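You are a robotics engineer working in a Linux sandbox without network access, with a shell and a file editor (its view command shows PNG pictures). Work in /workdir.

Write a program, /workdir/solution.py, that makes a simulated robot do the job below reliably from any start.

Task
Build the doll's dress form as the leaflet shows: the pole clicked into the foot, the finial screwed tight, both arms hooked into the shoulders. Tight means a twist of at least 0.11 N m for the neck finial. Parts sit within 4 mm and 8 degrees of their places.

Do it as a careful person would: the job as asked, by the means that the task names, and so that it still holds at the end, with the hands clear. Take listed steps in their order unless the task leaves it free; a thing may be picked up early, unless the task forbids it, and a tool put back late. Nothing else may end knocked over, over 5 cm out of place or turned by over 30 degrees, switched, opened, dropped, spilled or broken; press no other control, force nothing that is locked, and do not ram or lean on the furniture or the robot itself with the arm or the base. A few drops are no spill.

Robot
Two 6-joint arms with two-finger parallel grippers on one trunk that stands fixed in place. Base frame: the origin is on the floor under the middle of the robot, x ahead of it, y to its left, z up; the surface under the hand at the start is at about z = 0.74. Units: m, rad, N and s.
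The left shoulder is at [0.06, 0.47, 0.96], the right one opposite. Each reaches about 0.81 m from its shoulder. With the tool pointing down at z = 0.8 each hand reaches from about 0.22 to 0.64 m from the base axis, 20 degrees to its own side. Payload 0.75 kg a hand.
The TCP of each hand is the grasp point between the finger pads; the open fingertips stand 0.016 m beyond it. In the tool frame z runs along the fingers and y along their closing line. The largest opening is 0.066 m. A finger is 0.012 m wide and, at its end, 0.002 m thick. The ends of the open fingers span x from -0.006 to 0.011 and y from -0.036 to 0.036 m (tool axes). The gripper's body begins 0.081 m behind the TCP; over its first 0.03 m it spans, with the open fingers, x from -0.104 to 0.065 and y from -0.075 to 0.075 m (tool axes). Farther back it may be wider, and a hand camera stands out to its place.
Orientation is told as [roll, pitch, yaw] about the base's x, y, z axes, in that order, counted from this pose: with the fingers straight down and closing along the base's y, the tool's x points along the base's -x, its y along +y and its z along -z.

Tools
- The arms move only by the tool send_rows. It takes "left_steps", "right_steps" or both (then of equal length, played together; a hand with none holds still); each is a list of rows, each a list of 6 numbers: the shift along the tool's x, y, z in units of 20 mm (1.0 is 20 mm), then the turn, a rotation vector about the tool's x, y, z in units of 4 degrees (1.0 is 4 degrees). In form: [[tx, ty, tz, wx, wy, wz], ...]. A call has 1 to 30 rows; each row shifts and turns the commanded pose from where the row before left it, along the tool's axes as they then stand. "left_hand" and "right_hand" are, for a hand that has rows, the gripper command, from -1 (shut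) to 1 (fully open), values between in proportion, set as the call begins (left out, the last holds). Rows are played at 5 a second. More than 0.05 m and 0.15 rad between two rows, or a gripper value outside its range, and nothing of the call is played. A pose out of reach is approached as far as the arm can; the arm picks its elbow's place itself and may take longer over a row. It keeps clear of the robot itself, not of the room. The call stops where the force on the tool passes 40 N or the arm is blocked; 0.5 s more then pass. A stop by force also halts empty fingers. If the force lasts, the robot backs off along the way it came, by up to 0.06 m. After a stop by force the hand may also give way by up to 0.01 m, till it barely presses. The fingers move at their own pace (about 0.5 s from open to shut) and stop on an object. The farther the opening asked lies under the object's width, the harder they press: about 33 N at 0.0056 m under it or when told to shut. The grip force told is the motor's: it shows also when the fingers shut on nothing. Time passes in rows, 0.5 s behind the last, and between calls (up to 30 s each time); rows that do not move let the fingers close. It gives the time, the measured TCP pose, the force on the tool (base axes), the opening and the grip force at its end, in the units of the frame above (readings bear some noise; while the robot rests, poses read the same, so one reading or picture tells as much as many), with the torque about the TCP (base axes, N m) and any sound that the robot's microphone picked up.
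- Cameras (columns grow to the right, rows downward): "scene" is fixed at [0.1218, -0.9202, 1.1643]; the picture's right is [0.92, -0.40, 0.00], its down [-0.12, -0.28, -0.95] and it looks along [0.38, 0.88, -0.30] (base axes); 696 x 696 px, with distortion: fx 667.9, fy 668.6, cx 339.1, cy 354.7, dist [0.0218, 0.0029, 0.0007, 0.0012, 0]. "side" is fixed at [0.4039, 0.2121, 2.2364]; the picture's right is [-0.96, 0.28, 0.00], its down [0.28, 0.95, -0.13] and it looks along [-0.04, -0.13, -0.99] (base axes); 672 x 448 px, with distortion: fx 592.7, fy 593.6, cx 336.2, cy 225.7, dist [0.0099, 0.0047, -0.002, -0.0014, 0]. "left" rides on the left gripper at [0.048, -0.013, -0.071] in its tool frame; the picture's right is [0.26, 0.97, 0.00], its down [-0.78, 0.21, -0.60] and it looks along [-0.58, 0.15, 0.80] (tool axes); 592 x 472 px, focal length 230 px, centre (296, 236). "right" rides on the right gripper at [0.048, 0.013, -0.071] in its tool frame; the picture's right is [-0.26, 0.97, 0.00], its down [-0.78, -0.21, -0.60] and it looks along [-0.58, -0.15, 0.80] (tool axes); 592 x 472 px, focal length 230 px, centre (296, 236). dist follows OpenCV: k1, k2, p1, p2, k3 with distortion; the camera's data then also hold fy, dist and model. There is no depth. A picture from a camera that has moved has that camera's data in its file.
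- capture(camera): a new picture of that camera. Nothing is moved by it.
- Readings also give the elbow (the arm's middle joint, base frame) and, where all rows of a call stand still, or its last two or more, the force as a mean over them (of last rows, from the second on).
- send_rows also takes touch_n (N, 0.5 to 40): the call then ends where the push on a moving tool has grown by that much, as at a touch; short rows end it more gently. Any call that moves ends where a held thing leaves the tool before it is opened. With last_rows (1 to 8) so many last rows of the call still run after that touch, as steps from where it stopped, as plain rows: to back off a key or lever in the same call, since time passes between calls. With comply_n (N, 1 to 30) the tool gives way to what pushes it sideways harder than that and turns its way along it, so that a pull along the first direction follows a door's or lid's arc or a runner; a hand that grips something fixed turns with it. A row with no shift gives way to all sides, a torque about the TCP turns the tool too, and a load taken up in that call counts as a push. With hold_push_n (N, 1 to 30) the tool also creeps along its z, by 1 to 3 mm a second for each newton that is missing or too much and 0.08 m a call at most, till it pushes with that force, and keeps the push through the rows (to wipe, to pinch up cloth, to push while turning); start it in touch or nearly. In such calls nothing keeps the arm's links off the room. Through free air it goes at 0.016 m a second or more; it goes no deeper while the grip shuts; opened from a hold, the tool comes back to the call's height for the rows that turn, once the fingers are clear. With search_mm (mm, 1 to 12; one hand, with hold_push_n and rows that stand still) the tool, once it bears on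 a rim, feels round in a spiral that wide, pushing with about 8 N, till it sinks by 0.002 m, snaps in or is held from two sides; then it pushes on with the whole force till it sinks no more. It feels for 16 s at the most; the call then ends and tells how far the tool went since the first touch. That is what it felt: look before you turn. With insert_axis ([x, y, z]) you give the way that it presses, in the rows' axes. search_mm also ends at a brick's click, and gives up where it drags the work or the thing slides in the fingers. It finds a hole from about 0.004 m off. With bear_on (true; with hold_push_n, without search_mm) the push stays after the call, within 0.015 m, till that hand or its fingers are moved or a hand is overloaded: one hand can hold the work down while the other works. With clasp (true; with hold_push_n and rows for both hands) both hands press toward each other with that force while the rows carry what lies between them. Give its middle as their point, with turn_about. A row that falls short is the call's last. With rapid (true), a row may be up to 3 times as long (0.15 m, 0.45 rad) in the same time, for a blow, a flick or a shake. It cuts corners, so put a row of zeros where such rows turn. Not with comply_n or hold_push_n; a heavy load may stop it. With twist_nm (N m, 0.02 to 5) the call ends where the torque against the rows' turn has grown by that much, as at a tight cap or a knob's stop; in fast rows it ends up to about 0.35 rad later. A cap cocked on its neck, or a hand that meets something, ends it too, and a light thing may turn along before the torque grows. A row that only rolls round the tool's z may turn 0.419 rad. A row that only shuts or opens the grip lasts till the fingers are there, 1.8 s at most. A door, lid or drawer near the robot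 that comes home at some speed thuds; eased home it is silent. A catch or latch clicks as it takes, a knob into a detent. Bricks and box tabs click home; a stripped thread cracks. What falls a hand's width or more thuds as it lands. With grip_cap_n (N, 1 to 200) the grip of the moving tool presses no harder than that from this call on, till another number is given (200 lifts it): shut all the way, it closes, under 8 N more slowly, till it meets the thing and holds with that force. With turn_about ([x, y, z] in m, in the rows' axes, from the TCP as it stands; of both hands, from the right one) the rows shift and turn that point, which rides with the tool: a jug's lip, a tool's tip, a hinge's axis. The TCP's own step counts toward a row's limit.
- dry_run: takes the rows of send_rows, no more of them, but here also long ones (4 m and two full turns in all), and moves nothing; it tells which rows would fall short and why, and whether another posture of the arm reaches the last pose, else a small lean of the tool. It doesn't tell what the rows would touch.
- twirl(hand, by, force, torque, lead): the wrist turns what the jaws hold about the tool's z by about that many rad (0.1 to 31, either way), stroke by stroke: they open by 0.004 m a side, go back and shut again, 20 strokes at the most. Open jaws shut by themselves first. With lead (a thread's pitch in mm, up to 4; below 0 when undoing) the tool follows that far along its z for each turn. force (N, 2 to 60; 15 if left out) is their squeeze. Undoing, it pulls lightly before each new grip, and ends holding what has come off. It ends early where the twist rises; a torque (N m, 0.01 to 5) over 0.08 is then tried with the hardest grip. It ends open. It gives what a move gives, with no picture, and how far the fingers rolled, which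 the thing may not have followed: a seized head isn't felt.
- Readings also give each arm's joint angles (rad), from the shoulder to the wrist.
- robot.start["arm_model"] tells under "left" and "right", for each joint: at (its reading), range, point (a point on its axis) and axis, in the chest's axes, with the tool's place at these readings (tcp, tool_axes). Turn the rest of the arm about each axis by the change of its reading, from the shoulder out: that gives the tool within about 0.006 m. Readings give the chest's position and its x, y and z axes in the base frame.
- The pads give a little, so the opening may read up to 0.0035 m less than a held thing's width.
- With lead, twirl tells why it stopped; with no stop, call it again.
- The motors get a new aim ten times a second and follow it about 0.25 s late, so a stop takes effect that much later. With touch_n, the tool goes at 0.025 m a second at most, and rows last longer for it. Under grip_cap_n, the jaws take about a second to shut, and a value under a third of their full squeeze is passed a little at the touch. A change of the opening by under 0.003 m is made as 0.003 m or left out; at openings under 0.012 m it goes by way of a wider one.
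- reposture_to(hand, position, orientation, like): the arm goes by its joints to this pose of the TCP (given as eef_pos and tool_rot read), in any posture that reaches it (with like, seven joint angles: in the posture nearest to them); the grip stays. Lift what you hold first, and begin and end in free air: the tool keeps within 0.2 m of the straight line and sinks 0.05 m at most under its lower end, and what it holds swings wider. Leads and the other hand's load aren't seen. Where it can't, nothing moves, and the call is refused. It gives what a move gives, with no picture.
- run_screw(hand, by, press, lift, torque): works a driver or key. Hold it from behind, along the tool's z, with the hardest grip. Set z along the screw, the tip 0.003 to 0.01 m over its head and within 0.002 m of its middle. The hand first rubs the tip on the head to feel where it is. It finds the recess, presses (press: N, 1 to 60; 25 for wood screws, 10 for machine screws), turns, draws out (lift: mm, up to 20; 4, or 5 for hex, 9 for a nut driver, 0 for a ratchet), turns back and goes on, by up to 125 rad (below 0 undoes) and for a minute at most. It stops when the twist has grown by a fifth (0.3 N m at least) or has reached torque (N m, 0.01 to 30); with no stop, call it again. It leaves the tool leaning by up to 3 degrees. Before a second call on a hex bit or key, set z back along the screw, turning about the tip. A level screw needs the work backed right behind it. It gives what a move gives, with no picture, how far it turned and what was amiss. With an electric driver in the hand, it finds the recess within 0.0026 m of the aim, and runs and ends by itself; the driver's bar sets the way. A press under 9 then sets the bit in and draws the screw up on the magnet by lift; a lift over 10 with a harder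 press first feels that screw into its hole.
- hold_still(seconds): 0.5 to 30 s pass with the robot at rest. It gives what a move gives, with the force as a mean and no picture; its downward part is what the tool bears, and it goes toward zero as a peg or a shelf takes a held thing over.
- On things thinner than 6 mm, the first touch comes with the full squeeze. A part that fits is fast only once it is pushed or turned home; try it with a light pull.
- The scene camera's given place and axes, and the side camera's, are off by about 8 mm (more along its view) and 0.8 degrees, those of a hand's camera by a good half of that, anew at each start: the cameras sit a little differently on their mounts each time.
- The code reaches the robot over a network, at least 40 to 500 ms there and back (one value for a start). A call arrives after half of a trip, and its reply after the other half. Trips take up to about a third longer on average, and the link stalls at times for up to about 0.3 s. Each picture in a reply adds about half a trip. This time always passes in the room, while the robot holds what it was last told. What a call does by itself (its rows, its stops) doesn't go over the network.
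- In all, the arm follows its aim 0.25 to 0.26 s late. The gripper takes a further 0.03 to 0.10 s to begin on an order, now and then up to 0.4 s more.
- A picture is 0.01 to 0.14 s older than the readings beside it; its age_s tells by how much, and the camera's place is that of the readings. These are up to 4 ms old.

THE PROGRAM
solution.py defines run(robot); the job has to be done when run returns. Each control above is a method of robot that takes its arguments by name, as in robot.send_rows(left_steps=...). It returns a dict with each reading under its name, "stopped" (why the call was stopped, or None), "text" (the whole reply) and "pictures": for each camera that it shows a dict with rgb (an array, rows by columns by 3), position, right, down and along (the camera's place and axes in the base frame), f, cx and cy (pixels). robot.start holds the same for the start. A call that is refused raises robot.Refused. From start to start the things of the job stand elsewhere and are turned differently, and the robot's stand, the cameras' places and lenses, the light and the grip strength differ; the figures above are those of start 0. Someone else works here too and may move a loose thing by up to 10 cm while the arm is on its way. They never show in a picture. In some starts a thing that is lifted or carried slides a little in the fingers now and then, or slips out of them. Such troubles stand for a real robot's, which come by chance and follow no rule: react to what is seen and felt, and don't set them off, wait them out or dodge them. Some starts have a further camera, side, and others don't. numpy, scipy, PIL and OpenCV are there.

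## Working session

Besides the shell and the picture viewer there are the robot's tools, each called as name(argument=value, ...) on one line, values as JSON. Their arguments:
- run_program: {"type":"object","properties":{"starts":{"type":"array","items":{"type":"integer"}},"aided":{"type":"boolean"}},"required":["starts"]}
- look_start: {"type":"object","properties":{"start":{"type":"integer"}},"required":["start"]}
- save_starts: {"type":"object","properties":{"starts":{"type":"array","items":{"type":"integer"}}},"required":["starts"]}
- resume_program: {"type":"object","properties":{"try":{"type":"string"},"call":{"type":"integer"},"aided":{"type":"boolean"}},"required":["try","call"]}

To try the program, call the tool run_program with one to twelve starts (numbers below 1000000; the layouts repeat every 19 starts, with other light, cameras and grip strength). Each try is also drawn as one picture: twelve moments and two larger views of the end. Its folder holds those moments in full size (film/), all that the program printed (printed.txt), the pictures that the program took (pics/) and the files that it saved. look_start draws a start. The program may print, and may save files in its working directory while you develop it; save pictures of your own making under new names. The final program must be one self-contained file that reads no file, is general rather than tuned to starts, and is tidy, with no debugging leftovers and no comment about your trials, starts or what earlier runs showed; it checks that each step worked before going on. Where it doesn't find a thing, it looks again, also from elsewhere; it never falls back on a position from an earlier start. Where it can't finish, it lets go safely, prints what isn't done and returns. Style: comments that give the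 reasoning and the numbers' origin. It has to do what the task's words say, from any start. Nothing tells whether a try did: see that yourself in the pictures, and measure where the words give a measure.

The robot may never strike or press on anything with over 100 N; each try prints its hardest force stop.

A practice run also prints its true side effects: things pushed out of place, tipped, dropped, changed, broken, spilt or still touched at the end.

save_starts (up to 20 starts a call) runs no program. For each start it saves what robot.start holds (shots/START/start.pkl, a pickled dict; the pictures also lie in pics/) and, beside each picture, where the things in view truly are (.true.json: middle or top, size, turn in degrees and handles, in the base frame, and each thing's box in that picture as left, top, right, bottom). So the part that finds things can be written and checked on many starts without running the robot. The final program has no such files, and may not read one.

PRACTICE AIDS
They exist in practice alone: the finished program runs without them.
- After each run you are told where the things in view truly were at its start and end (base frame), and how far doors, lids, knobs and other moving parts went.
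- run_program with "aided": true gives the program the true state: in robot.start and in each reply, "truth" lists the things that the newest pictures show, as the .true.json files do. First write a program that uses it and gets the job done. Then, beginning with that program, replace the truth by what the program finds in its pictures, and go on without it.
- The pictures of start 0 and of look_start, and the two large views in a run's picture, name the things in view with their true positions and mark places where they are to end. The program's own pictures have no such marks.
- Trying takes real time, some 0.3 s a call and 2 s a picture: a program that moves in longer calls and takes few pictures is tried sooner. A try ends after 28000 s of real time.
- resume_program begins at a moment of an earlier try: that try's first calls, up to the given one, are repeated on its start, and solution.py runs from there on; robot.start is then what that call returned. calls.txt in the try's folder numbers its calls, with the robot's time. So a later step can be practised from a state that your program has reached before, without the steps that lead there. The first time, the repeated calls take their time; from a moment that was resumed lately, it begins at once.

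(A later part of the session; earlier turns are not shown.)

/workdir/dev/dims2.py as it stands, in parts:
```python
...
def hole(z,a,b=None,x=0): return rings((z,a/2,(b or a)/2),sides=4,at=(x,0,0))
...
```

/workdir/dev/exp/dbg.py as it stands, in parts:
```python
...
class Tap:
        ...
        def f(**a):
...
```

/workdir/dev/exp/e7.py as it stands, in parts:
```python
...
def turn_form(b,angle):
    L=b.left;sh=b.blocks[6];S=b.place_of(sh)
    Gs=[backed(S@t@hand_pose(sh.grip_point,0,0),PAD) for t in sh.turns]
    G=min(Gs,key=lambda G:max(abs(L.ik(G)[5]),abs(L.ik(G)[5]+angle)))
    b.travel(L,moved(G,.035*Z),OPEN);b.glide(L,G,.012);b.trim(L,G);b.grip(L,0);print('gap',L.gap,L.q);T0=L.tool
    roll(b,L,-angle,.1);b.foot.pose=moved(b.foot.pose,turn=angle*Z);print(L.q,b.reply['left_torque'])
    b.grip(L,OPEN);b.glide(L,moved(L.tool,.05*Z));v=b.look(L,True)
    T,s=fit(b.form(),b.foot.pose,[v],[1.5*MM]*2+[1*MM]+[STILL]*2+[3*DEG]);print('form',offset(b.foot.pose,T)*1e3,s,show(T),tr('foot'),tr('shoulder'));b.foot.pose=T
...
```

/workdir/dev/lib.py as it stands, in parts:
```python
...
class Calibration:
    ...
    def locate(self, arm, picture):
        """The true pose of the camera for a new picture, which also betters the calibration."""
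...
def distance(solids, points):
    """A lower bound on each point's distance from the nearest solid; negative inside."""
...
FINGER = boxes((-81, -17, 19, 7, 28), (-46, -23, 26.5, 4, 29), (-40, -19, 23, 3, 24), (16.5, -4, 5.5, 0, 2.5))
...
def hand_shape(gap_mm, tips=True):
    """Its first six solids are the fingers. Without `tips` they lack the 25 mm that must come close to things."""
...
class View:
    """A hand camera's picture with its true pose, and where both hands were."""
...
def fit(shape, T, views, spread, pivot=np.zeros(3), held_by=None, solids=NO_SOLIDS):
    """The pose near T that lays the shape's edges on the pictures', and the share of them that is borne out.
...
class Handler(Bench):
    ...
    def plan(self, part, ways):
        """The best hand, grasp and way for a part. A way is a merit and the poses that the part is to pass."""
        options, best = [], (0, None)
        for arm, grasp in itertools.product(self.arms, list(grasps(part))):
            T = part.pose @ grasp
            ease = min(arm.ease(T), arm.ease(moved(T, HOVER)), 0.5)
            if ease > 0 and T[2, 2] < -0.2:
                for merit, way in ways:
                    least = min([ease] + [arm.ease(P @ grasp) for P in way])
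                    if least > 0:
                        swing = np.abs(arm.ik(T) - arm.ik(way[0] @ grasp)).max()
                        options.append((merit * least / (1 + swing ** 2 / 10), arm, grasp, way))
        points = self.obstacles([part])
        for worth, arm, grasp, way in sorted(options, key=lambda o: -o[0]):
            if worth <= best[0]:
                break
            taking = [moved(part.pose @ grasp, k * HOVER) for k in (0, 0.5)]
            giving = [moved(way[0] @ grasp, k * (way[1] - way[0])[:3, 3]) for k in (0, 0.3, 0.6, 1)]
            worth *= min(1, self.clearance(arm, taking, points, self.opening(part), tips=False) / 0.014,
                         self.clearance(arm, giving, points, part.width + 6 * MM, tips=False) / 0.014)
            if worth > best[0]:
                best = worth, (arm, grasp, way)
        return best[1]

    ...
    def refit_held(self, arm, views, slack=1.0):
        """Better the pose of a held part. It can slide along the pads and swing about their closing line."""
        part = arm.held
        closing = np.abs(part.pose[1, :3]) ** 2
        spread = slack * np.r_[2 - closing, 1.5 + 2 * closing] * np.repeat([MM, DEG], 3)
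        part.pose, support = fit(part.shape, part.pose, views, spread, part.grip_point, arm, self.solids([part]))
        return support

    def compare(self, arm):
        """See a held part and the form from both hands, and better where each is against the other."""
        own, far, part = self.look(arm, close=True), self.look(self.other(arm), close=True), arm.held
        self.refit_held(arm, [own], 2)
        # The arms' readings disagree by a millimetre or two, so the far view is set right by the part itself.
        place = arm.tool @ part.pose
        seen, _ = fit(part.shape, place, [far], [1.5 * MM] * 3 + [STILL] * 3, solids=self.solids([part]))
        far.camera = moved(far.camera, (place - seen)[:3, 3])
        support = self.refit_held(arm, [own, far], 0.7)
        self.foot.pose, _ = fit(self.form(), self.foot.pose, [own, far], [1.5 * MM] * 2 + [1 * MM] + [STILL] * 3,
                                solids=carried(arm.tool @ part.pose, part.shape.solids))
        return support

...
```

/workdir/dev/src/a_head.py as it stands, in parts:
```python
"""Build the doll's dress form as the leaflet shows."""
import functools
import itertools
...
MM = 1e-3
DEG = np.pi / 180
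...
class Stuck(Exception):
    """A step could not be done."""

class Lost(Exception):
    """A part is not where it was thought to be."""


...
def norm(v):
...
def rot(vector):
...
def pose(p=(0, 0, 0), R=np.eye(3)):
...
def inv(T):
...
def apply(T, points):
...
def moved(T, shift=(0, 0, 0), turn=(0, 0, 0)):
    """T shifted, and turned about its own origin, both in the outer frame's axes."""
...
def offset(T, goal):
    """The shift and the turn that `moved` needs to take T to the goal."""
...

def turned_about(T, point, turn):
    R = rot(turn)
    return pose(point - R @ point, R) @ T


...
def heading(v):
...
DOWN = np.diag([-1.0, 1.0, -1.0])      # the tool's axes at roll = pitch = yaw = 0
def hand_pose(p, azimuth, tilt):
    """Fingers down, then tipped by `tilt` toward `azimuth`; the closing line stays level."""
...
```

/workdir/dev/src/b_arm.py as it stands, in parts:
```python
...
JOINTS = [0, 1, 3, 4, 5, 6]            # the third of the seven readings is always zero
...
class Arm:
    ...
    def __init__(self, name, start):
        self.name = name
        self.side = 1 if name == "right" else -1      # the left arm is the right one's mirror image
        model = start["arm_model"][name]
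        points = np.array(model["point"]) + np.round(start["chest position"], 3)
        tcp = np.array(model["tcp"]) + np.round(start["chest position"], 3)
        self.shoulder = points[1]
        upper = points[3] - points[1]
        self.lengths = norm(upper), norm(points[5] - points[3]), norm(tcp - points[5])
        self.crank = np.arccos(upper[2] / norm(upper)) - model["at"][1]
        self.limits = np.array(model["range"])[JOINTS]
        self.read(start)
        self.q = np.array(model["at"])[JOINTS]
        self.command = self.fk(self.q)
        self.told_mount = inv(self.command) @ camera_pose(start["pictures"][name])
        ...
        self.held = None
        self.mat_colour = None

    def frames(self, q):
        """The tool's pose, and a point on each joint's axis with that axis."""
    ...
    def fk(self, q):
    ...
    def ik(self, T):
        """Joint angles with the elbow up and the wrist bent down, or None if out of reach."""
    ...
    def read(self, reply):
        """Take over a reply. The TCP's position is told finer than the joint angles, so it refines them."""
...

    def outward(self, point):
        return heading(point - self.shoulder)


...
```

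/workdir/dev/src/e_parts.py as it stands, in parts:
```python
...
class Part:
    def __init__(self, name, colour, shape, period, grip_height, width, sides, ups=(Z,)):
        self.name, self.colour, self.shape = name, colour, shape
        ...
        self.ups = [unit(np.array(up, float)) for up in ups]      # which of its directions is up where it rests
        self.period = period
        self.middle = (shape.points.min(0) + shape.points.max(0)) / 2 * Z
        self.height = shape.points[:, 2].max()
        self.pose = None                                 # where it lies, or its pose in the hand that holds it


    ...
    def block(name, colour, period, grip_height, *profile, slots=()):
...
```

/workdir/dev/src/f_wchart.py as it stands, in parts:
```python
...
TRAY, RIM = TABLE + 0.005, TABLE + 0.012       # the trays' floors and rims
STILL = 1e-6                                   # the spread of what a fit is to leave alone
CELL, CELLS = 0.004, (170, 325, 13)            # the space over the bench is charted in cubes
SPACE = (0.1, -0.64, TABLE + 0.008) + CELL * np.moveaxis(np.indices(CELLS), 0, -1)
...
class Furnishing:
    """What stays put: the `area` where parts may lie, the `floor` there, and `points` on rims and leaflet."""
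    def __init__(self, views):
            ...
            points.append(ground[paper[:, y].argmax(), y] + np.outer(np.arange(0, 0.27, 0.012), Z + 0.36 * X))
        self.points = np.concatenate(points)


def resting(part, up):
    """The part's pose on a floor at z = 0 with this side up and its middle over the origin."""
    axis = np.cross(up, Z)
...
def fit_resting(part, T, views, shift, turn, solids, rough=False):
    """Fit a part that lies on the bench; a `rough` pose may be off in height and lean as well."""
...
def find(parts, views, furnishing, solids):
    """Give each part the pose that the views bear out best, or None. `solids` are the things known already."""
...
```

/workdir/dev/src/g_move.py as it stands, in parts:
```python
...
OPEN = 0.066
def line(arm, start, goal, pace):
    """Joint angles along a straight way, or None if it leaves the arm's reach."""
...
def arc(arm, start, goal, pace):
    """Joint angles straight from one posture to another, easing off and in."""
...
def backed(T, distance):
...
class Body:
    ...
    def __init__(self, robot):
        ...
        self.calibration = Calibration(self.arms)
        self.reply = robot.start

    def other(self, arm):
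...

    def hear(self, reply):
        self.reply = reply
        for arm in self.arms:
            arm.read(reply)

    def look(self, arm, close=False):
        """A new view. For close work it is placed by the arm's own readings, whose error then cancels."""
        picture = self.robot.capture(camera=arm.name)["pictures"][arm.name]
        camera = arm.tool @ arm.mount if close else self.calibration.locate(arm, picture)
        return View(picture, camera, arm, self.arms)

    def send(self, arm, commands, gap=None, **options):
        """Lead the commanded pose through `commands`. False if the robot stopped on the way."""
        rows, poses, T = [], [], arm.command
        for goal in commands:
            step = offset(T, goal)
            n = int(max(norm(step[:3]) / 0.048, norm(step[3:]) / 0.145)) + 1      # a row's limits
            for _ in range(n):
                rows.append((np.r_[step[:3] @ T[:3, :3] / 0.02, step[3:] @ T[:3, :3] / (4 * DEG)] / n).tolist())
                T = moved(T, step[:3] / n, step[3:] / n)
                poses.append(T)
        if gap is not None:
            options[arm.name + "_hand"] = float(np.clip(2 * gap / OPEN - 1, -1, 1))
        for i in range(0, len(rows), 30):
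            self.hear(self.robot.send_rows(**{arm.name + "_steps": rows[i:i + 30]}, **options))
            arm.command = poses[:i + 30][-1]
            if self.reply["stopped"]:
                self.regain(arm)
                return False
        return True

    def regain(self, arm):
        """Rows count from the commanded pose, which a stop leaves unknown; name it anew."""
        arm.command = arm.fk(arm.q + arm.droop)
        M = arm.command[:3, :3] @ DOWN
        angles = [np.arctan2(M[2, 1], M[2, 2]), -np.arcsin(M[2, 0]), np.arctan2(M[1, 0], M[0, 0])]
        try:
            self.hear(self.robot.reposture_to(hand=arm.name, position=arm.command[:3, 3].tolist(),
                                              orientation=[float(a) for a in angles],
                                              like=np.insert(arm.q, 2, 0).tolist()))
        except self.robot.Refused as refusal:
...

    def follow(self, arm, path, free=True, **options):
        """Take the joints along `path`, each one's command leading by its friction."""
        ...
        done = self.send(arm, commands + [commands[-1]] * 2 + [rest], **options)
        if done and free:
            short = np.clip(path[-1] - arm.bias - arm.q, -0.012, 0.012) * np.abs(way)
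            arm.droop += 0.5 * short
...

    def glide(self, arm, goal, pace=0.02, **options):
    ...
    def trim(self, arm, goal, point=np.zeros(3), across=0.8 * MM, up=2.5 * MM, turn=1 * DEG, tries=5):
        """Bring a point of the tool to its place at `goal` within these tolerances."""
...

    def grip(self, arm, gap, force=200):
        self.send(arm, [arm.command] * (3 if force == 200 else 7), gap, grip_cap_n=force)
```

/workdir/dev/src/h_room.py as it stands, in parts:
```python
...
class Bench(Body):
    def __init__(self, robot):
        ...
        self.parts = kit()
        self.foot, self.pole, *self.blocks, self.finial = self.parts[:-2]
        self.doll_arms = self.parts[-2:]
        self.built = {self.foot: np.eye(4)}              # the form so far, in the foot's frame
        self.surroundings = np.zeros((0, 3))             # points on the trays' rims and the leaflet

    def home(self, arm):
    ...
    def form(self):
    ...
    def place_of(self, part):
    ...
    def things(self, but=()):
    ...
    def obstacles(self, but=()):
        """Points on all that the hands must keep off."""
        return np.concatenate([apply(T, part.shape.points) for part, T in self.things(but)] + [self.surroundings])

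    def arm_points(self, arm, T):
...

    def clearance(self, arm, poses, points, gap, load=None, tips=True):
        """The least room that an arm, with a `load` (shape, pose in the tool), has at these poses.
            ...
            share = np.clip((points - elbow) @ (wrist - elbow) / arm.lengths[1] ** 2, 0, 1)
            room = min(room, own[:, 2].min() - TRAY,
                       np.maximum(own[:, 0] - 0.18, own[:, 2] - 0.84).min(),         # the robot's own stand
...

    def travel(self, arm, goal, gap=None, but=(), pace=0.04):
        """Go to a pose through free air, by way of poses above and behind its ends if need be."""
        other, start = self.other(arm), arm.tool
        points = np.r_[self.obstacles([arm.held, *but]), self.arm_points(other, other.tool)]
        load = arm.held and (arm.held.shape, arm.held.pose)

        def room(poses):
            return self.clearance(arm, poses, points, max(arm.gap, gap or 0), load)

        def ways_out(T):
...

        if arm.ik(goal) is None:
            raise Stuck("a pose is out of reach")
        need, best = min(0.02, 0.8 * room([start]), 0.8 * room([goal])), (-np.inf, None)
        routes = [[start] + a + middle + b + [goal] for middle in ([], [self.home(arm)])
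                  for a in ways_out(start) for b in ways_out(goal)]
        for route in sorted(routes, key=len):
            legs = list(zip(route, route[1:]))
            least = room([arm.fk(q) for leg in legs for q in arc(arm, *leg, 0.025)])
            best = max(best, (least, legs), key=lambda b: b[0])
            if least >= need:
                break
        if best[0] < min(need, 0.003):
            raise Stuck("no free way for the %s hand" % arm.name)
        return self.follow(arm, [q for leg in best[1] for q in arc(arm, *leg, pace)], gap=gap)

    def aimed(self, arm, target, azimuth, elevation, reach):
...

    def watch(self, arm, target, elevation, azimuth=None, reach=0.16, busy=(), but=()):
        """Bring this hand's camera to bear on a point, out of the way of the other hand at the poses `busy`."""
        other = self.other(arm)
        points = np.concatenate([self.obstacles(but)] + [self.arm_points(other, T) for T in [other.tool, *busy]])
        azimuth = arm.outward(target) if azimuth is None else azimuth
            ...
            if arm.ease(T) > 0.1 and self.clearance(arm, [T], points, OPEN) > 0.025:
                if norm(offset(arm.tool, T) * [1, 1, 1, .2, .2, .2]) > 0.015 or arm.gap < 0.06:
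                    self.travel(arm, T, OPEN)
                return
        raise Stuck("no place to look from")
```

```bash
cd /workdir/dev; python3 - <<'E'
s=open('src/a_head.py').read()
s=s.replace('''class Lost(Exception):
    """A part is not where it was thought to be."""
''','''class Lost(Stuck):
    """A part is not where it was thought to be."""
''')
open('src/a_head.py','w').write(s)

s=open('src/g_move.py').read()
a=s.index('    def hear');b=s.index('    def follow')
s=s[:a]+'''    def hear(self, reply):
        self.reply = reply
        self.sounds += str(reply.get("heard", ""))
        for arm in self.arms:
            arm.read(reply)

    def picture(self, arm):
        return self.robot.capture(camera=arm.name)["pictures"][arm.name]

    def look(self, arm):
        """A new view, placed by the arm's own readings: their error then cancels for what that arm does."""
        return View(self.picture(arm), arm.tool @ arm.mount, arm, self.arms)

    def send(self, arm, commands, gap=None, **options):
        """Lead the commanded pose through `commands`. False if the robot stopped on the way."""
        rows, poses, T = [], [], arm.command
        for goal in commands:
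            step = offset(T, goal)
            row = np.r_[step[:3] @ T[:3, :3] / 0.02, step[3:] @ T[:3, :3] / (4 * DEG)].round(6)
            n = int(max(norm(row[:3]) / 2.4, norm(row[3:]) / (2.1 if row[:5].any() else 5.9))) + 1   # a row's limits
            for _ in range(n):
                rows.append((row / n).tolist())
                T = moved(T, step[:3] / n, step[3:] / n)
                poses.append(T)
        if gap is not None:
            options[arm.name + "_hand"] = float(np.clip(2 * gap / OPEN - 1, -1, 1))
        for i in range(0, len(rows), 30):
            self.hear(self.robot.send_rows(**{arm.name + "_steps": rows[i:i + 30]}, **options))
            arm.command, stopped = poses[:i + 30][-1], self.reply["stopped"]
            if stopped:
                self.regain(arm)
            for hand in self.arms:
                if hand.held and hand.gap < 0.3 * hand.held.width:
                    raise Lost("the %s slipped out of the fingers" % hand.release().name)
            if stopped:
                return False
        return True

    def regain(self, arm):
        """Rows count from the commanded pose, which a stop leaves unknown; name it anew."""
        T = arm.fk(arm.q + arm.droop)
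        M = T[:3, :3] @ DOWN
        angles = [np.arctan2(M[2, 1], M[2, 2]), -np.arcsin(M[2, 0]), np.arctan2(M[1, 0], M[0, 0])]
        try:
            self.hear(self.robot.reposture_to(hand=arm.name, position=T[:3, 3].tolist(),
                                              orientation=[float(a) for a in angles],
                                              like=np.insert(arm.q, 2, 0).tolist()))
        except self.robot.Refused:
            T = arm.fk(arm.q)
        arm.command = T

'''+s[b:]
s=s.replace("        self.reply = robot.start\n","        self.reply, self.sounds = robot.start, \"\"\n")
s=s.replace('''        if done and free:
            short''','''        if free and not done:
            raise Stuck("the %s hand was stopped on its way" % arm.name)
        if free:
            short''')
s=s.replace('''    def grip(self, arm, gap, force=200):
        self.send(arm, [arm.command] * (3 if force == 200 else 7), gap, grip_cap_n=force)
''','''    def grip(self, arm, gap, force=200):
        self.send(arm, [arm.command] * (2 if force == 200 else 5), gap, grip_cap_n=force)

    def roll(self, arm, angle, step=0.4, **options):
        """Turn the last joint alone, which keeps the tool's axis exactly where it is."""
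        turns = np.linspace(0, angle, 2 + int(abs(angle) / step))[1:]
        return self.send(arm, [arm.command @ pose(R=rot(a * Z)) for a in turns], **options)
''')
open('src/g_move.py','w').write(s)

s=open('src/b_arm.py').read()
s=s.replace('''        self.read(start)
        self.q = np.array(model["at"])[JOINTS]
''','''        self.q = np.array(model["at"])[JOINTS]
''').replace('''        self.mat_colour = None
''','''        self.mat_colour = None
        self.read(start)
''')
s=s.replace('''    def outward(self, point):''','''    def release(self):
        """Note that the held part is free now, where the hand has it."""
        part, self.held = self.held, None
        part.pose = self.tool @ part.pose
        return part

    def outward(self, point):''')
open('src/b_arm.py','w').write(s)

s=open('src/h_room.py').read()
s=s.replace("        self.surroundings = np.zeros((0, 3))             # points on the trays' rims and the leaflet\n","        self.furnishing = None\n")
s=s.replace("self.finial = self.parts[:-2]\n        self.doll_arms = self.parts[-2:]","self.finial = self.parts[:-2]\n        self.waist, self.shoulder, self.doll_arms = self.blocks[3], self.blocks[6], self.parts[-2:]")
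s=s.replace('''        return np.concatenate([apply(T, part.shape.points) for part, T in self.things(but)] + [self.surroundings])
''','''        fixed = self.furnishing.points if self.furnishing else np.zeros((0, 3))
        return np.concatenate([apply(T, part.shape.points) for part, T in self.things(but)] + [fixed])
''')
s=s.replace('''        other, start = self.other(arm), arm.tool
        points = np.r_[self.obstacles([arm.held, *but]), self.arm_points(other, other.tool)]
        load = arm.held and (arm.held.shape, arm.held.pose)

        def room(poses):
            return self.clearance(arm, poses, points, max(arm.gap, gap or 0), load)
''','''        if arm.ik(goal) is None:
            raise Stuck("a pose is out of reach")
        other, start = self.other(arm), arm.tool
        load = arm.held and (arm.held.shape, arm.held.pose)
        if may_ask and self.clearance(arm, [goal], self.arm_points(other, other.tool), OPEN, load, floor=False) < 0.02:
            self.park(other)
        points = np.r_[self.obstacles([arm.held]), self.arm_points(other, other.tool)]

        def room(poses):
            return self.clearance(arm, poses, points, max(arm.gap, gap or 0), load)
''')
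s=s.replace('''        if arm.ik(goal) is None:
            raise Stuck("a pose is out of reach")
        need, best''','''        need, best''')
s=s.replace("def travel(self, arm, goal, gap=None, but=(), pace=0.04):\n        \"\"\"Go to a pose through free air, by way of poses above and behind its ends if need be.\"\"\"",
 "def travel(self, arm, goal, gap=None, may_ask=True):\n        \"\"\"Go to a pose through free air, by way of poses above and behind its ends if need be.\n\n        With `may_ask`, the other hand is sent out of the way where it hinders.\n        \"\"\"")
s=s.replace('''        if best[0] < min(need, 0.003):
            raise Stuck("no free way for the %s hand" % arm.name)
        return self.follow(arm, [q for leg in best[1] for q in arc(arm, *leg, pace)], gap=gap)
''','''        if best[0] < 0.5 * need and may_ask:
            self.park(other)
            return self.travel(arm, goal, gap, False)
        if best[0] < min(need, 0.003):
            raise Stuck("no free way for the %s hand" % arm.name)
        return self.follow(arm, [q for leg in best[1] for q in arc(arm, *leg, 0.04)], gap=gap)

    def park(self, arm):
        if apart(arm.tool, self.home(arm)) > 0.02:
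            self.travel(arm, self.home(arm), may_ask=False)
''')
s=s.replace("load=None, tips=True):","load=None, tips=True, floor=True):")
s=s.replace("own[:, 2].min() - TRAY,","own[:, 2].min() - TRAY * floor,")
s=s.replace("reach=0.16, busy=(), but=()):","reach=0.16, busy=()):").replace("self.obstacles(but)] + [self.arm_points","self.obstacles()] + [self.arm_points")
s=s.replace('''                if norm(offset(arm.tool, T) * [1, 1, 1, .2, .2, .2]) > 0.015 or arm.gap < 0.06:
                    self.travel(arm, T, OPEN)
''','''                if apart(arm.tool, T) > 0.015 or arm.gap < 0.06:
                    self.travel(arm, T, OPEN, may_ask=False)
''')
open('src/h_room.py','w').write(s)
s=open('src/a_head.py').read()
s=s.replace('''def turned_about(T, point, turn):
    R = rot(turn)
    return pose(point - R @ point, R) @ T
''','''def apart(T, U):
    """The distance between two poses, with turns counted at 0.2 m, the length of a hand."""
    return norm(offset(T, U) * np.repeat([1, 0.2], 3))
''')
open('src/a_head.py','w').write(s)
E
cat > src/i_search.py <<'E'


# ---------------------------------------------------------------------------
# Keeping track of the parts

# Poses (x, y, z, azimuth, tilt) from which the left hand, and mirrored the right, sees its half of the bench.
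# They also bend the wrist in different ways, which the calibration needs.
SURVEY = [(.44, .22, .98, 10, 0), (.42, .38, .95, 20, -20), (.3, .45, .92, 10, 25), (.24, .3, .99, 0, -5),
          (.33, .16, .9, -70, 20), (.4, .16, .9, -40, -15)]


class Watcher(Bench):
    def survey(self):
        """Look the whole bench over with both hands, and find all that is not built in yet."""
        shots = []
        if not self.furnishing:
            shots = [(arm, self.robot.start["pictures"][arm.name], self.reply) for arm in self.arms]
            for arm, picture, _ in shots:
                self.calibration.locate(arm, picture)
        for arm in self.arms:
            for x, y, z, azimuth, tilt in SURVEY:
                T = hand_pose((x, -y * arm.side, z), -azimuth * DEG * arm.side, tilt * DEG)
                if self.clearance(arm, [T], self.obstacles(), OPEN) > 0.03:
                    self.travel(arm, T, OPEN)
                    shots.append((arm, self.picture(arm), self.reply))
                    self.calibration.locate(arm, shots[-1][1])
            self.park(arm)
        now, views = self.reply, []
        for arm, picture, then in shots:                 # once more, now that the calibration has settled
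            self.hear(then)
            views.append(View(picture, self.calibration.locate(arm, picture), arm, self.arms))
        self.hear(now)
        if min(map(self.calibration.count, self.arms)) < 5:
            raise Stuck("the mat's ruling is not to be seen")
        self.furnishing = self.furnishing or Furnishing(views)
        self.spot([part for part in self.parts if part not in self.built or self.pole not in self.built], views)

    def spot(self, parts, views):
        find(parts, views, self.furnishing, self.solids(parts))

    def search(self, part):
        """Find a loose part again: around its last place, and failing that all over the bench."""
        if part.pose is not None:
            place, views = apply(part.pose, part.middle) * (1, 1, 0) + TRAY * Z, []
            arm = min(self.arms, key=lambda arm: norm(place - arm.shoulder))
            self.park(self.other(arm))
            for turn, elevation in ((-35, 60), (0, 80), (35, 60)):
                with contextlib.suppress(Stuck):
                    self.watch(arm, place, elevation * DEG, arm.outward(place) + turn * DEG, 0.26)
                    views.append(self.look(arm))
            part.pose = None
            if len(views) > 1:
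                self.spot([part], views)
        if part.pose is None:
            self.survey()
        if part.pose is None:
            raise Stuck("the %s is nowhere to be seen" % part.name)

    def refit(self, part, views):
        """Better the pose of a part that lies on the bench."""
        T, support = fit_resting(part, part.pose, views, 3 * MM, 4 * DEG, self.solids([part]))
        if support < 0.5:
            raise Lost("the %s has moved" % part.name)
        part.pose = T

    def refit_form(self, views, shift=1.5 * MM, turn=STILL, turns=(0,)):
        """Better the pose of the form as it stands, trying it turned by each of `turns` as well."""
        held = [part for part in self.parts if part in self.built]
        fits = [fit(self.form(), moved(self.foot.pose, turn=a * Z), views, [shift, shift, 1 * MM, STILL, STILL, turn],
                    solids=self.solids(held)) for a in turns]
        T, support = max(fits, key=lambda f: f[1])
        if support < 0.35:
            raise Lost("the form has moved")
        self.foot.pose = T

    def seated(self, part, seat, views):
        """Whether the views show the part at this place of the form, within the task's 4 mm and 8 degrees."""
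        T = self.foot.pose @ seat
        seen, support = fit(part.shape, T, views, [1.5 * MM] * 3 + [1.5 * DEG] * 2 + [3 * DEG], part.middle,
                            solids=self.solids([part]))
        miss = offset(T @ pose(part.middle), seen @ pose(part.middle))
        return support > 0.4 and norm(miss[:3]) < 4 * MM and norm(miss[3:]) < 8 * DEG
E
cat > src/j_hand.py <<'E'


# ---------------------------------------------------------------------------
# Taking parts up and letting them go

PAD = 9 * MM              # the pads bear this far beyond the TCP
HOVER = 0.06 * Z


def grasps(part):
    """Poses of the tool, in the part's frame, in which it can take the part as that lies."""
    floor = apply(part.pose, part.shape.points)[:, 2].min()
    body = hand_shape(round(part.width / MM)).solids[6:]
    for azimuth, tilt in itertools.product(part.sides, range(0, 91, 5)):
        T = backed(hand_pose(part.grip_point, azimuth * DEG, tilt * DEG), PAD) @ pose(R=rot(part.flip * Z))
        lowest = apply(part.pose @ T, FINGER[-1])[:, 2].min()
        T = moved(T, max(0, floor + 1.5 * MM - lowest) * part.pose[2, :3])       # the tips stay above the floor
        if (part.pose @ T)[2, 2] < -0.2 and distance(body, apply(inv(T), part.shape.points)).min() > 0.015:
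            yield T


class Handler(Watcher):
    def opening(self, part):
        return min(OPEN, part.width + 0.02)

    def plan(self, part, ways):
        """The best hand, grasp and way for a part. A way is a merit and the part's poses as it enters and sits."""
        options, best = [], (0, None)
        for arm, grasp in itertools.product(self.arms, list(grasps(part))):
            T = part.pose @ grasp
            ease = min(arm.ease(T), arm.ease(moved(T, HOVER)), 0.5)
            if ease > 0:
                for merit, way in ways:
                    least = min([ease] + [arm.ease(P @ grasp) for P in way])
                    if least > 0:
                        swing = np.abs(arm.ik(T) - arm.ik(way[0] @ grasp)).max()
                        options.append((merit * least / (1 + swing ** 2 / 10), arm, grasp, way))
        points = self.obstacles([part])
        for worth, arm, grasp, way in sorted(options, key=lambda o: -o[0]):
            if worth <= best[0]:
                break
            taking = [moved(part.pose @ grasp, k * HOVER) for k in (0, 0.5)]
            giving = [moved(way[0] @ grasp, k * (way[1] - way[0])[:3, 3]) for k in (0, 0.3, 0.6, 1)]
            tips = distance(hand_shape(round(self.opening(part) / MM)).solids[:6], apply(inv(taking[0]), points)).min()
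            worth *= min(1, tips / 0.005, self.clearance(arm, taking, points, self.opening(part), tips=False) / 0.014,
                         self.clearance(arm, giving, points, part.width + 6 * MM, tips=False) / 0.014)
            if worth > best[0]:
                best = worth, (arm, grasp, way)
        if best[1] is None:
            raise Stuck("no hand can bring the %s to its place" % part.name)
        return best[1]

    def pick(self, part, arm, grasp):
        self.travel(arm, moved(part.pose @ grasp, HOVER), self.opening(part))
        self.refit(part, [self.look(arm)])               # someone may have moved it meanwhile
        goal = part.pose @ grasp
        self.glide(arm, moved(goal, HOVER * 0.7))
        self.glide(arm, moved(goal, 3 * MM * Z), 0.012)
        self.trim(arm, goal, across=1 * MM, up=1 * MM)
        self.grip(arm, 0)
        if abs(arm.gap + 2 * MM - part.width) > 4 * MM:  # the pads give by about 2 mm
            raise Lost("the %s was missed" % part.name)
        arm.held, part.rest, part.pose = part, part.pose, inv(arm.tool) @ part.pose
        self.glide(arm, moved(goal, HOVER), 0.015)

    def let_go(self, arm, gap=None):
        self.grip(arm, gap or self.opening(arm.held) if arm.release() is None else gap or OPEN)

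    def refit_held(self, arm, views, slack):
        """Better the pose of a held part. It can slide along the pads and swing about their closing line."""
        part = arm.held
        closing = np.abs(part.pose[1, :3]) ** 2
        spread = slack * np.r_[2 - closing, 1.5 + 2 * closing] * np.repeat([MM, DEG], 3)
        return fit(part.shape, part.pose, views, spread, part.grip_point, arm, self.solids([part]))

    def compare(self, arm):
        """See a held part and the form from both hands, and better where each is against the other."""
        own, far, part = self.look(arm), self.look(self.other(arm)), arm.held
        part.pose, support = max((self.refit_held(arm, [own], slack) for slack in (1, 2, 4)), key=lambda f: f[1])
        if support < 0.4:
            raise Lost("the %s has shifted in the fingers" % part.name)
        # The arms' readings disagree by a millimetre or two, so the far view is set right by the part itself.
        place = arm.tool @ part.pose
        seen, _ = fit(part.shape, place, [far], [1.5 * MM] * 3 + [STILL] * 3, solids=self.solids([part]))
        far.camera = moved(far.camera, (place - seen)[:3, 3])
        part.pose, _ = self.refit_held(arm, [own, far], 0.7)
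        self.refit_form([own, far])
        return own, far
E
python3 - <<'E'
s=open('/workdir/dev/src/j_hand.py').read()
s=s.replace('''        self.grip(arm, gap or self.opening(arm.held) if arm.release() is None else gap or OPEN)
''','''        part = arm.release()
        self.grip(arm, gap or self.opening(part))
''')
open('/workdir/dev/src/j_hand.py','w').write(s)
s=open('/workdir/dev/src/a_head.py').read()
s=s.replace("import functools","import contextlib\nimport functools")
open('/workdir/dev/src/a_head.py','w').write(s)
s=open('/workdir/dev/src/e_parts.py').read()
s=s.replace("sides, ups=(Z,)):","sides, ups=(Z,), flip=0):").replace("        self.period = period\n","        self.period, self.flip = period, flip            # flipped, the hand has its camera toward the part's top\n")
s=s.replace("lying)","lying, np.pi)")
s=s.replace("        self.pose = None ","        self.rest = None                                 # where it was last picked up\n        self.pose = None ")
open('/workdir/dev/src/e_parts.py','w').write(s)
E
cat > src/k_job.py <<'E'


# ---------------------------------------------------------------------------
# The job. Heights are over the foot's underside.

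POLE_SEAT = 0.009                          # the pole's end, once it has clicked
COLLAR = 0.032                             # the collar's top, on which the blocks stack
TIP = POLE_SEAT + 0.2575                   # the top of the pole's stud
BALL = 0.0223 * Z                          # the middle of the finial's ball, over its base
WORK_SPOT = np.array([0.34, 0.07])         # both hands reach the form's top here, the left one from above
STROKE, PITCH = 5.4, 1 * MM                # the last joint's travel less a margin; the stud's thread
SLOT, TAB = 0.0261, np.array([0.036, 0, 0.096])      # a slot from the pole; the tab's end in a doll arm's frame


class Job(Handler):
    def place(self, seat, height=0.0):
        """A place in the form, raised by `height`, in the base frame."""
        return moved(self.foot.pose @ seat, height * Z)

    def bring(self, arm, seat, height):
        """The tool's pose that holds its part so high over a place in the form."""
        return self.place(seat, height) @ inv(arm.held.pose)

    def fetch(self, part, seats, entry, sight, drops=(0,)):
        """Take a part and bring it to `entry` above one of its `seats`, with the other hand looking on.

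        `sight` tells for that hand the point, elevation, azimuth and distance of its look.
        The part is let go `drops` above its seat, the lower the better. Gives the hand, the seat and the drop.
        """
        ways = [(1 / (1 + 60 * drop), [self.place(seat, entry), self.place(seat, drop)], seat, drop)
                for seat in seats for drop in drops]
        arm, grasp, (_, way, seat, drop) = self.plan(part, ways)
        helper, busy = self.other(arm), [P @ grasp for P in way]
        self.pick(part, arm, grasp)
        self.travel(arm, self.bring(arm, seat, entry))
        self.watch(helper, *sight(helper), busy=busy)
        return arm, seat, drop

    def enter(self, arm, seat, rim, depth, play):
        """Lower a held part's end through an opening that it meets `rim` above its seat, to `depth` below that."""
        for attempt in range(5):
            self.glide(arm, self.bring(arm, seat, rim + 0.008), 0.008)
            self.compare(arm)
            self.trim(arm, self.bring(arm, seat, rim + 0.004), arm.held.pose[:3, 3], across=play)
            self.glide(arm, self.bring(arm, seat, rim - 0.008), 0.005, free=False)
            if depth > 0.01:
                self.glide(arm, self.bring(arm, seat, rim - depth), 0.005, free=False)
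            self.compare(arm)
            if (arm.tool - self.bring(arm, seat, rim))[2, 3] < -0.6 * depth:
                return
            self.glide(arm, moved(arm.tool, 0.012 * Z), 0.006, free=False)
        raise Stuck("the %s does not go in" % arm.held.name)

    def leave(self, arm, seat, gap=None):
        """Let a part go, draw back and see that it sits."""
        part = arm.held
        self.let_go(arm, gap)
        self.glide(arm, backed(arm.tool, 0.06), 0.015)
        views = [self.look(hand) for hand in self.arms]
        if not self.seated(part, seat, views):
            raise Lost("the %s is not in its place" % part.name)
        self.built[part] = seat

    def stand_pole(self, pole):
        rim = self.foot.height - POLE_SEAT
        arm, seat, _ = self.fetch(pole, [moved(turn, POLE_SEAT * Z) for turn in pole.turns], rim + 0.03,
                                  lambda helper: (apply(self.foot.pose, 0.04 * Z), 30 * DEG, None, 0.16))
        self.enter(arm, seat, rim, 0.012, 0.8 * MM)
        self.glide(arm, self.bring(arm, seat, 0), 0.004, free=False)
        self.let_go(arm)
        self.built[pole] = pose(POLE_SEAT * Z)

    def click_pole(self, pole):
        """Press the pole home with a grip just over its collar, where a push cannot cock it."""
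        holds = [(arm, backed(self.foot.pose @ turn @ hand_pose(0.044 * Z, 0, 60 * DEG), PAD))
                 for arm in self.arms for turn in pole.turns]
        arm, hold = max(holds, key=lambda h: min(h[0].ease(h[1]), 0.4) - apart(h[0].tool, h[1]))
        if apart(arm.tool, hold) > 0.15:
            self.travel(arm, backed(hold, 0.04), self.opening(pole))
        self.glide(arm, hold)
        self.trim(arm, hold, across=1 * MM)
        self.grip(arm, 0)
        if not 0.5 * pole.width < arm.gap < 1.2 * pole.width:
            raise Lost("the pole was missed")
        # The shoulder is the soft joint: each 0.02 rad that its command leads by adds some 8 N, straight down.
        q = arm.ik(arm.command)
        for lead in np.arange(0.02, 0.15, 0.02):
            if "snap" in self.sounds or arm.force[2] > 30:
                break
            self.send(arm, [arm.fk(q + lead * np.eye(6)[1])] * 2)
        self.send(arm, [arm.fk(q)] * 3)
        if "snap" not in self.sounds:
            raise Stuck("the pole did not click")
        self.draw_near(arm)

    def draw_near(self, arm):
        """Slide the foot, by its pole, as close to the work spot as the things around it allow."""
        here, radius = self.foot.pose[:2, 3], self.foot.shape.points[:, 0].max()
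        points = self.obstacles([self.foot, self.pole])[:, :2]

        def room(spot):
            return np.linalg.norm(np.linspace(here, spot, 8)[:, None] - points, axis=2).min() - radius

        spots = here + 0.005 * np.array(list(itertools.product(range(-44, 5), range(-20, 21))))
        spot = next(spot for spot in sorted(spots, key=lambda spot: norm(spot - WORK_SPOT))
                    if self.furnishing.bears(spot - (radius, 0)) and room(spot) >= min(0.014, room(here))
                    or norm(spot - here) < MM)
        start = arm.tool
        goal = moved(start, np.r_[spot - here, 0])
        self.park(self.other(arm))
        self.glide(arm, goal, 0.008, free=False)
        lag = (goal - arm.tool)[:3, 3] * (1, 1, 0)       # the foot's friction holds the soft arm back
        self.glide(arm, moved(goal, 0.8 * lag), 0.008, free=False)
        self.glide(arm, moved(start, (arm.tool - start)[:3, 3] * (1, 1, 0)), free=False)
        step = offset(start, arm.tool)
        self.foot.pose = moved(self.foot.pose, step[:3] * (1, 1, 0), step[5] * Z)
        self.grip(arm, 0.04)
        self.glide(arm, backed(arm.tool, 0.06))
        self.refit_form([self.look(arm)], 3 * MM)

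    def top_sight(self, helper):
        return apply(self.foot.pose, (TIP + 0.01) * Z), 15 * DEG, helper.side * 35 * DEG, 0.15

    def seat_of(self, part):
        below = self.blocks[:self.parts.index(part) - 2]
        return pose((COLLAR + sum(block.height for block in below)) * Z)

    def thread(self, block):
        rim = TIP - self.seat_of(block)[2, 3]
        arm, seat, drop = self.fetch(block, [self.seat_of(block) @ turn for turn in block.turns], rim + 0.025,
                                     self.top_sight, (0, 0.01, 0.02))
        # The stud is 13.5 mm long and the chamfer under it 4 mm; below these the square pole is in the hole.
        self.enter(arm, seat, rim, 0.024, 0.8 * MM)
        self.glide(arm, self.bring(arm, seat, drop), 0.01, free=False)
        self.leave(arm, seat)

    def cap(self, finial):
        """Set the finial on the stud, where it rests 7 mm above the neck."""
        start = moved(self.seat_of(finial), 0.007 * Z)
        rim = TIP - start[2, 3]
        arm, seat, _ = self.fetch(finial, [start @ turn for turn in finial.turns[::2]], rim + 0.025, self.top_sight)
        self.enter(arm, seat, rim, 0.006, 0.6 * MM)
        self.leave(arm, seat)

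    def over_ball(self, height=0.0):
        """The left hand's pose round the finial's ball, with the whole stroke of its last joint ahead."""
        ball = apply(self.place_of(self.finial), BALL)
        q = self.left.ik(hand_pose(ball + (PAD + height) * Z, 0, 0))
        if q is None:
            raise Stuck("the finial is out of reach")
        return self.left.fk(np.r_[q[:5], STROKE / 2 + self.left.bias[5]])

    def reach_ball(self):
        self.travel(self.left, self.over_ball(0.028), 0.034, may_ask=False)
        self.refit_form([self.look(self.left)])
        self.glide(self.left, self.over_ball(), 0.008)

    def stroke(self, angle, step, **options):
        """Turn the finial clockwise. Pads at 24 N slip at about 0.22 N m, twice what is asked, sparing the thread."""
        self.trim(self.left, self.over_ball(), PAD * Z, across=0.8 * MM, up=1.5 * MM, turn=2 * DEG, tries=3)
        self.grip(self.left, 0, 24)
        if abs(self.left.gap - 0.02) > 4 * MM:
            raise Lost("the finial was missed")
        return self.roll(self.left, angle, step, **options)

    def twist(self):
        """The torque that the left hand bears about the vertical."""
        self.hear(self.robot.hold_still(seconds=0.5))
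        return self.reply["left_torque"][2]

    def tighten(self, finial):
        """Screw the finial down with the left hand, while the right keeps the form from turning along."""
        left, right = self.arms
        hold = max((backed(self.place_of(self.waist) @ turn @ hand_pose(0.014 * Z, 0, 80 * DEG), PAD)
                    for turn in self.waist.turns), key=right.ease)
        self.travel(right, backed(hold, 0.06), OPEN)
        self.glide(right, hold)
        self.trim(right, hold)
        self.grip(right, 0)
        self.reach_ball()
        home = self.seat_of(finial)[2, 3]
        for _ in range(14):                              # 7 mm of thread take eight strokes
            free = self.stroke(STROKE, 0.4, twist_nm=0.14)
            self.built[finial] = pose(max(home, self.built[finial][2, 3] - PITCH * STROKE / (2 * np.pi)) * Z)
            tight = False
            if not free:
                self.roll(left, 0.3, 0.05)
                tight = self.twist() > 0.17              # 0.11 N m, the joint's own friction of 0.035 and a margin
            self.grip(left, 0.034)
            if tight:
                break
            self.roll(left, left.ik(left.command)[5] - STROKE / 2)
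        else:
            raise Stuck("the finial does not get tight")
        self.glide(left, moved(left.tool, 0.028 * Z))
        self.grip(right, OPEN)
        self.glide(right, backed(right.tool, 0.06))
        self.refit_form([self.look(right)], turn=4 * DEG)
        if not self.seated(finial, self.seat_of(finial), [self.look(left), self.look(right)]):
            raise Stuck("the finial is not down on the neck")
        self.built[finial] = self.seat_of(finial)

    def turn_form(self, seat):
        """Turn the form till this doll arm's seat faces away from the robot, where the right hand serves it.

        It is turned by the finial, the way that tightens it.
        """
        for _ in range(4):
            angle = (heading(-self.place(seat)[:3, 0]) + 20 * DEG) % (2 * np.pi) - 20 * DEG
            if angle < 12 * DEG:
                return
            self.park(self.right)
            self.reach_ball()
            self.stroke(min(angle, STROKE), 0.12)
            self.grip(self.left, 0.034)
            self.foot.pose = moved(self.foot.pose, turn=-min(angle, STROKE) * Z)
            self.glide(self.left, moved(self.left.tool, 0.028 * Z))
            self.watch(self.left, apply(self.foot.pose, 0.235 * Z), 45 * DEG, -85 * DEG, 0.14)
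            self.refit_form([self.look(self.left)], 4 * MM, 5 * DEG, np.arange(-10, 50, 10) * DEG)
        raise Stuck("the form does not turn")

    def hook(self, part):
        shoulder = self.built[self.shoulder]
        seats = [shoulder @ turn @ pose((-SLOT - TAB[0], 0, self.shoulder.height - 0.112)) for turn in self.shoulder.turns]
        seats = [S for S in seats if all(apart(S, self.built[other]) > 0.03 for other in self.doll_arms if other in self.built)]
        seat = min(seats, key=lambda S: (heading(-self.place(S)[:3, 0]) + 20 * DEG) % (2 * np.pi))
        self.turn_form(seat)
        rim = 0.112 - TAB[2]
        arm, seat, _ = self.fetch(part, [seat], rim + 0.015,
                                  lambda helper: (apply(self.place(seat, rim), TAB), 45 * DEG, -85 * DEG, 0.12))
        self.insert_tab(arm, seat, rim)
        self.glide(arm, self.bring(arm, seat, 0.001), 0.004, free=False)
        self.leave(arm, seat, part.width + 6 * MM)

    def insert_tab(self, arm, seat, rim):
        pass
E
python3 - <<'E'
s=open('/workdir/dev/src/j_hand.py').read()
s=s.replace("for merit, way in ways:\n                    least = min([ease] + [arm.ease(P @ grasp) for P in way])","for way in ways:\n                    merit, (entry, end) = way[:2]\n                    least = min(ease, arm.ease(entry @ grasp), arm.ease(end @ grasp))")
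s=s.replace("arm.ik(way[0] @ grasp)","arm.ik(entry @ grasp)")
s=s.replace("            giving = [moved(way[0] @ grasp, k * (way[1] - way[0])[:3, 3]) for k in (0, 0.3, 0.6, 1)]","            entry, end = way[1]\n            giving = [moved(entry @ grasp, k * (end - entry)[:3, 3]) for k in (0, 0.3, 0.6, 1)]")
open('/workdir/dev/src/j_hand.py','w').write(s)
s=open('/workdir/dev/src/f_wchart.py').read()
s=s.replace('''        self.points = np.concatenate(points)
''','''        self.points = np.concatenate(points)

    def bears(self, point):
        return self.area[tuple(np.clip(np.rint((point[:2] - SPACE[0, 0, 0, :2]) / CELL).astype(int), 0, np.array(CELLS[:2]) - 1))]
''')
open('/workdir/dev/src/f_wchart.py','w').write(s)
E
cat build.py; ls src
```

```text
import glob,sys
src=''.join(open(f).read() for f in sorted(glob.glob('/workdir/dev/src/*.py')))
open('/workdir/dev/lib.py','w').write(src)
if len(sys.argv)>1:
    src+=open('/workdir/dev/exp/dbg.py').read()+open(f'/workdir/dev/exp/{sys.argv[1]}.py').read()
open('/workdir/solution.py','w').write(src)
compile(src,'solution.py','exec')
a_head.py
b_arm.py
c_grid.py
d_shape.py
e_parts.py
f_vision.py
f_wchart.py
g_move.py
h_room.py
i_search.py
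j_hand.py
k_job.py
```

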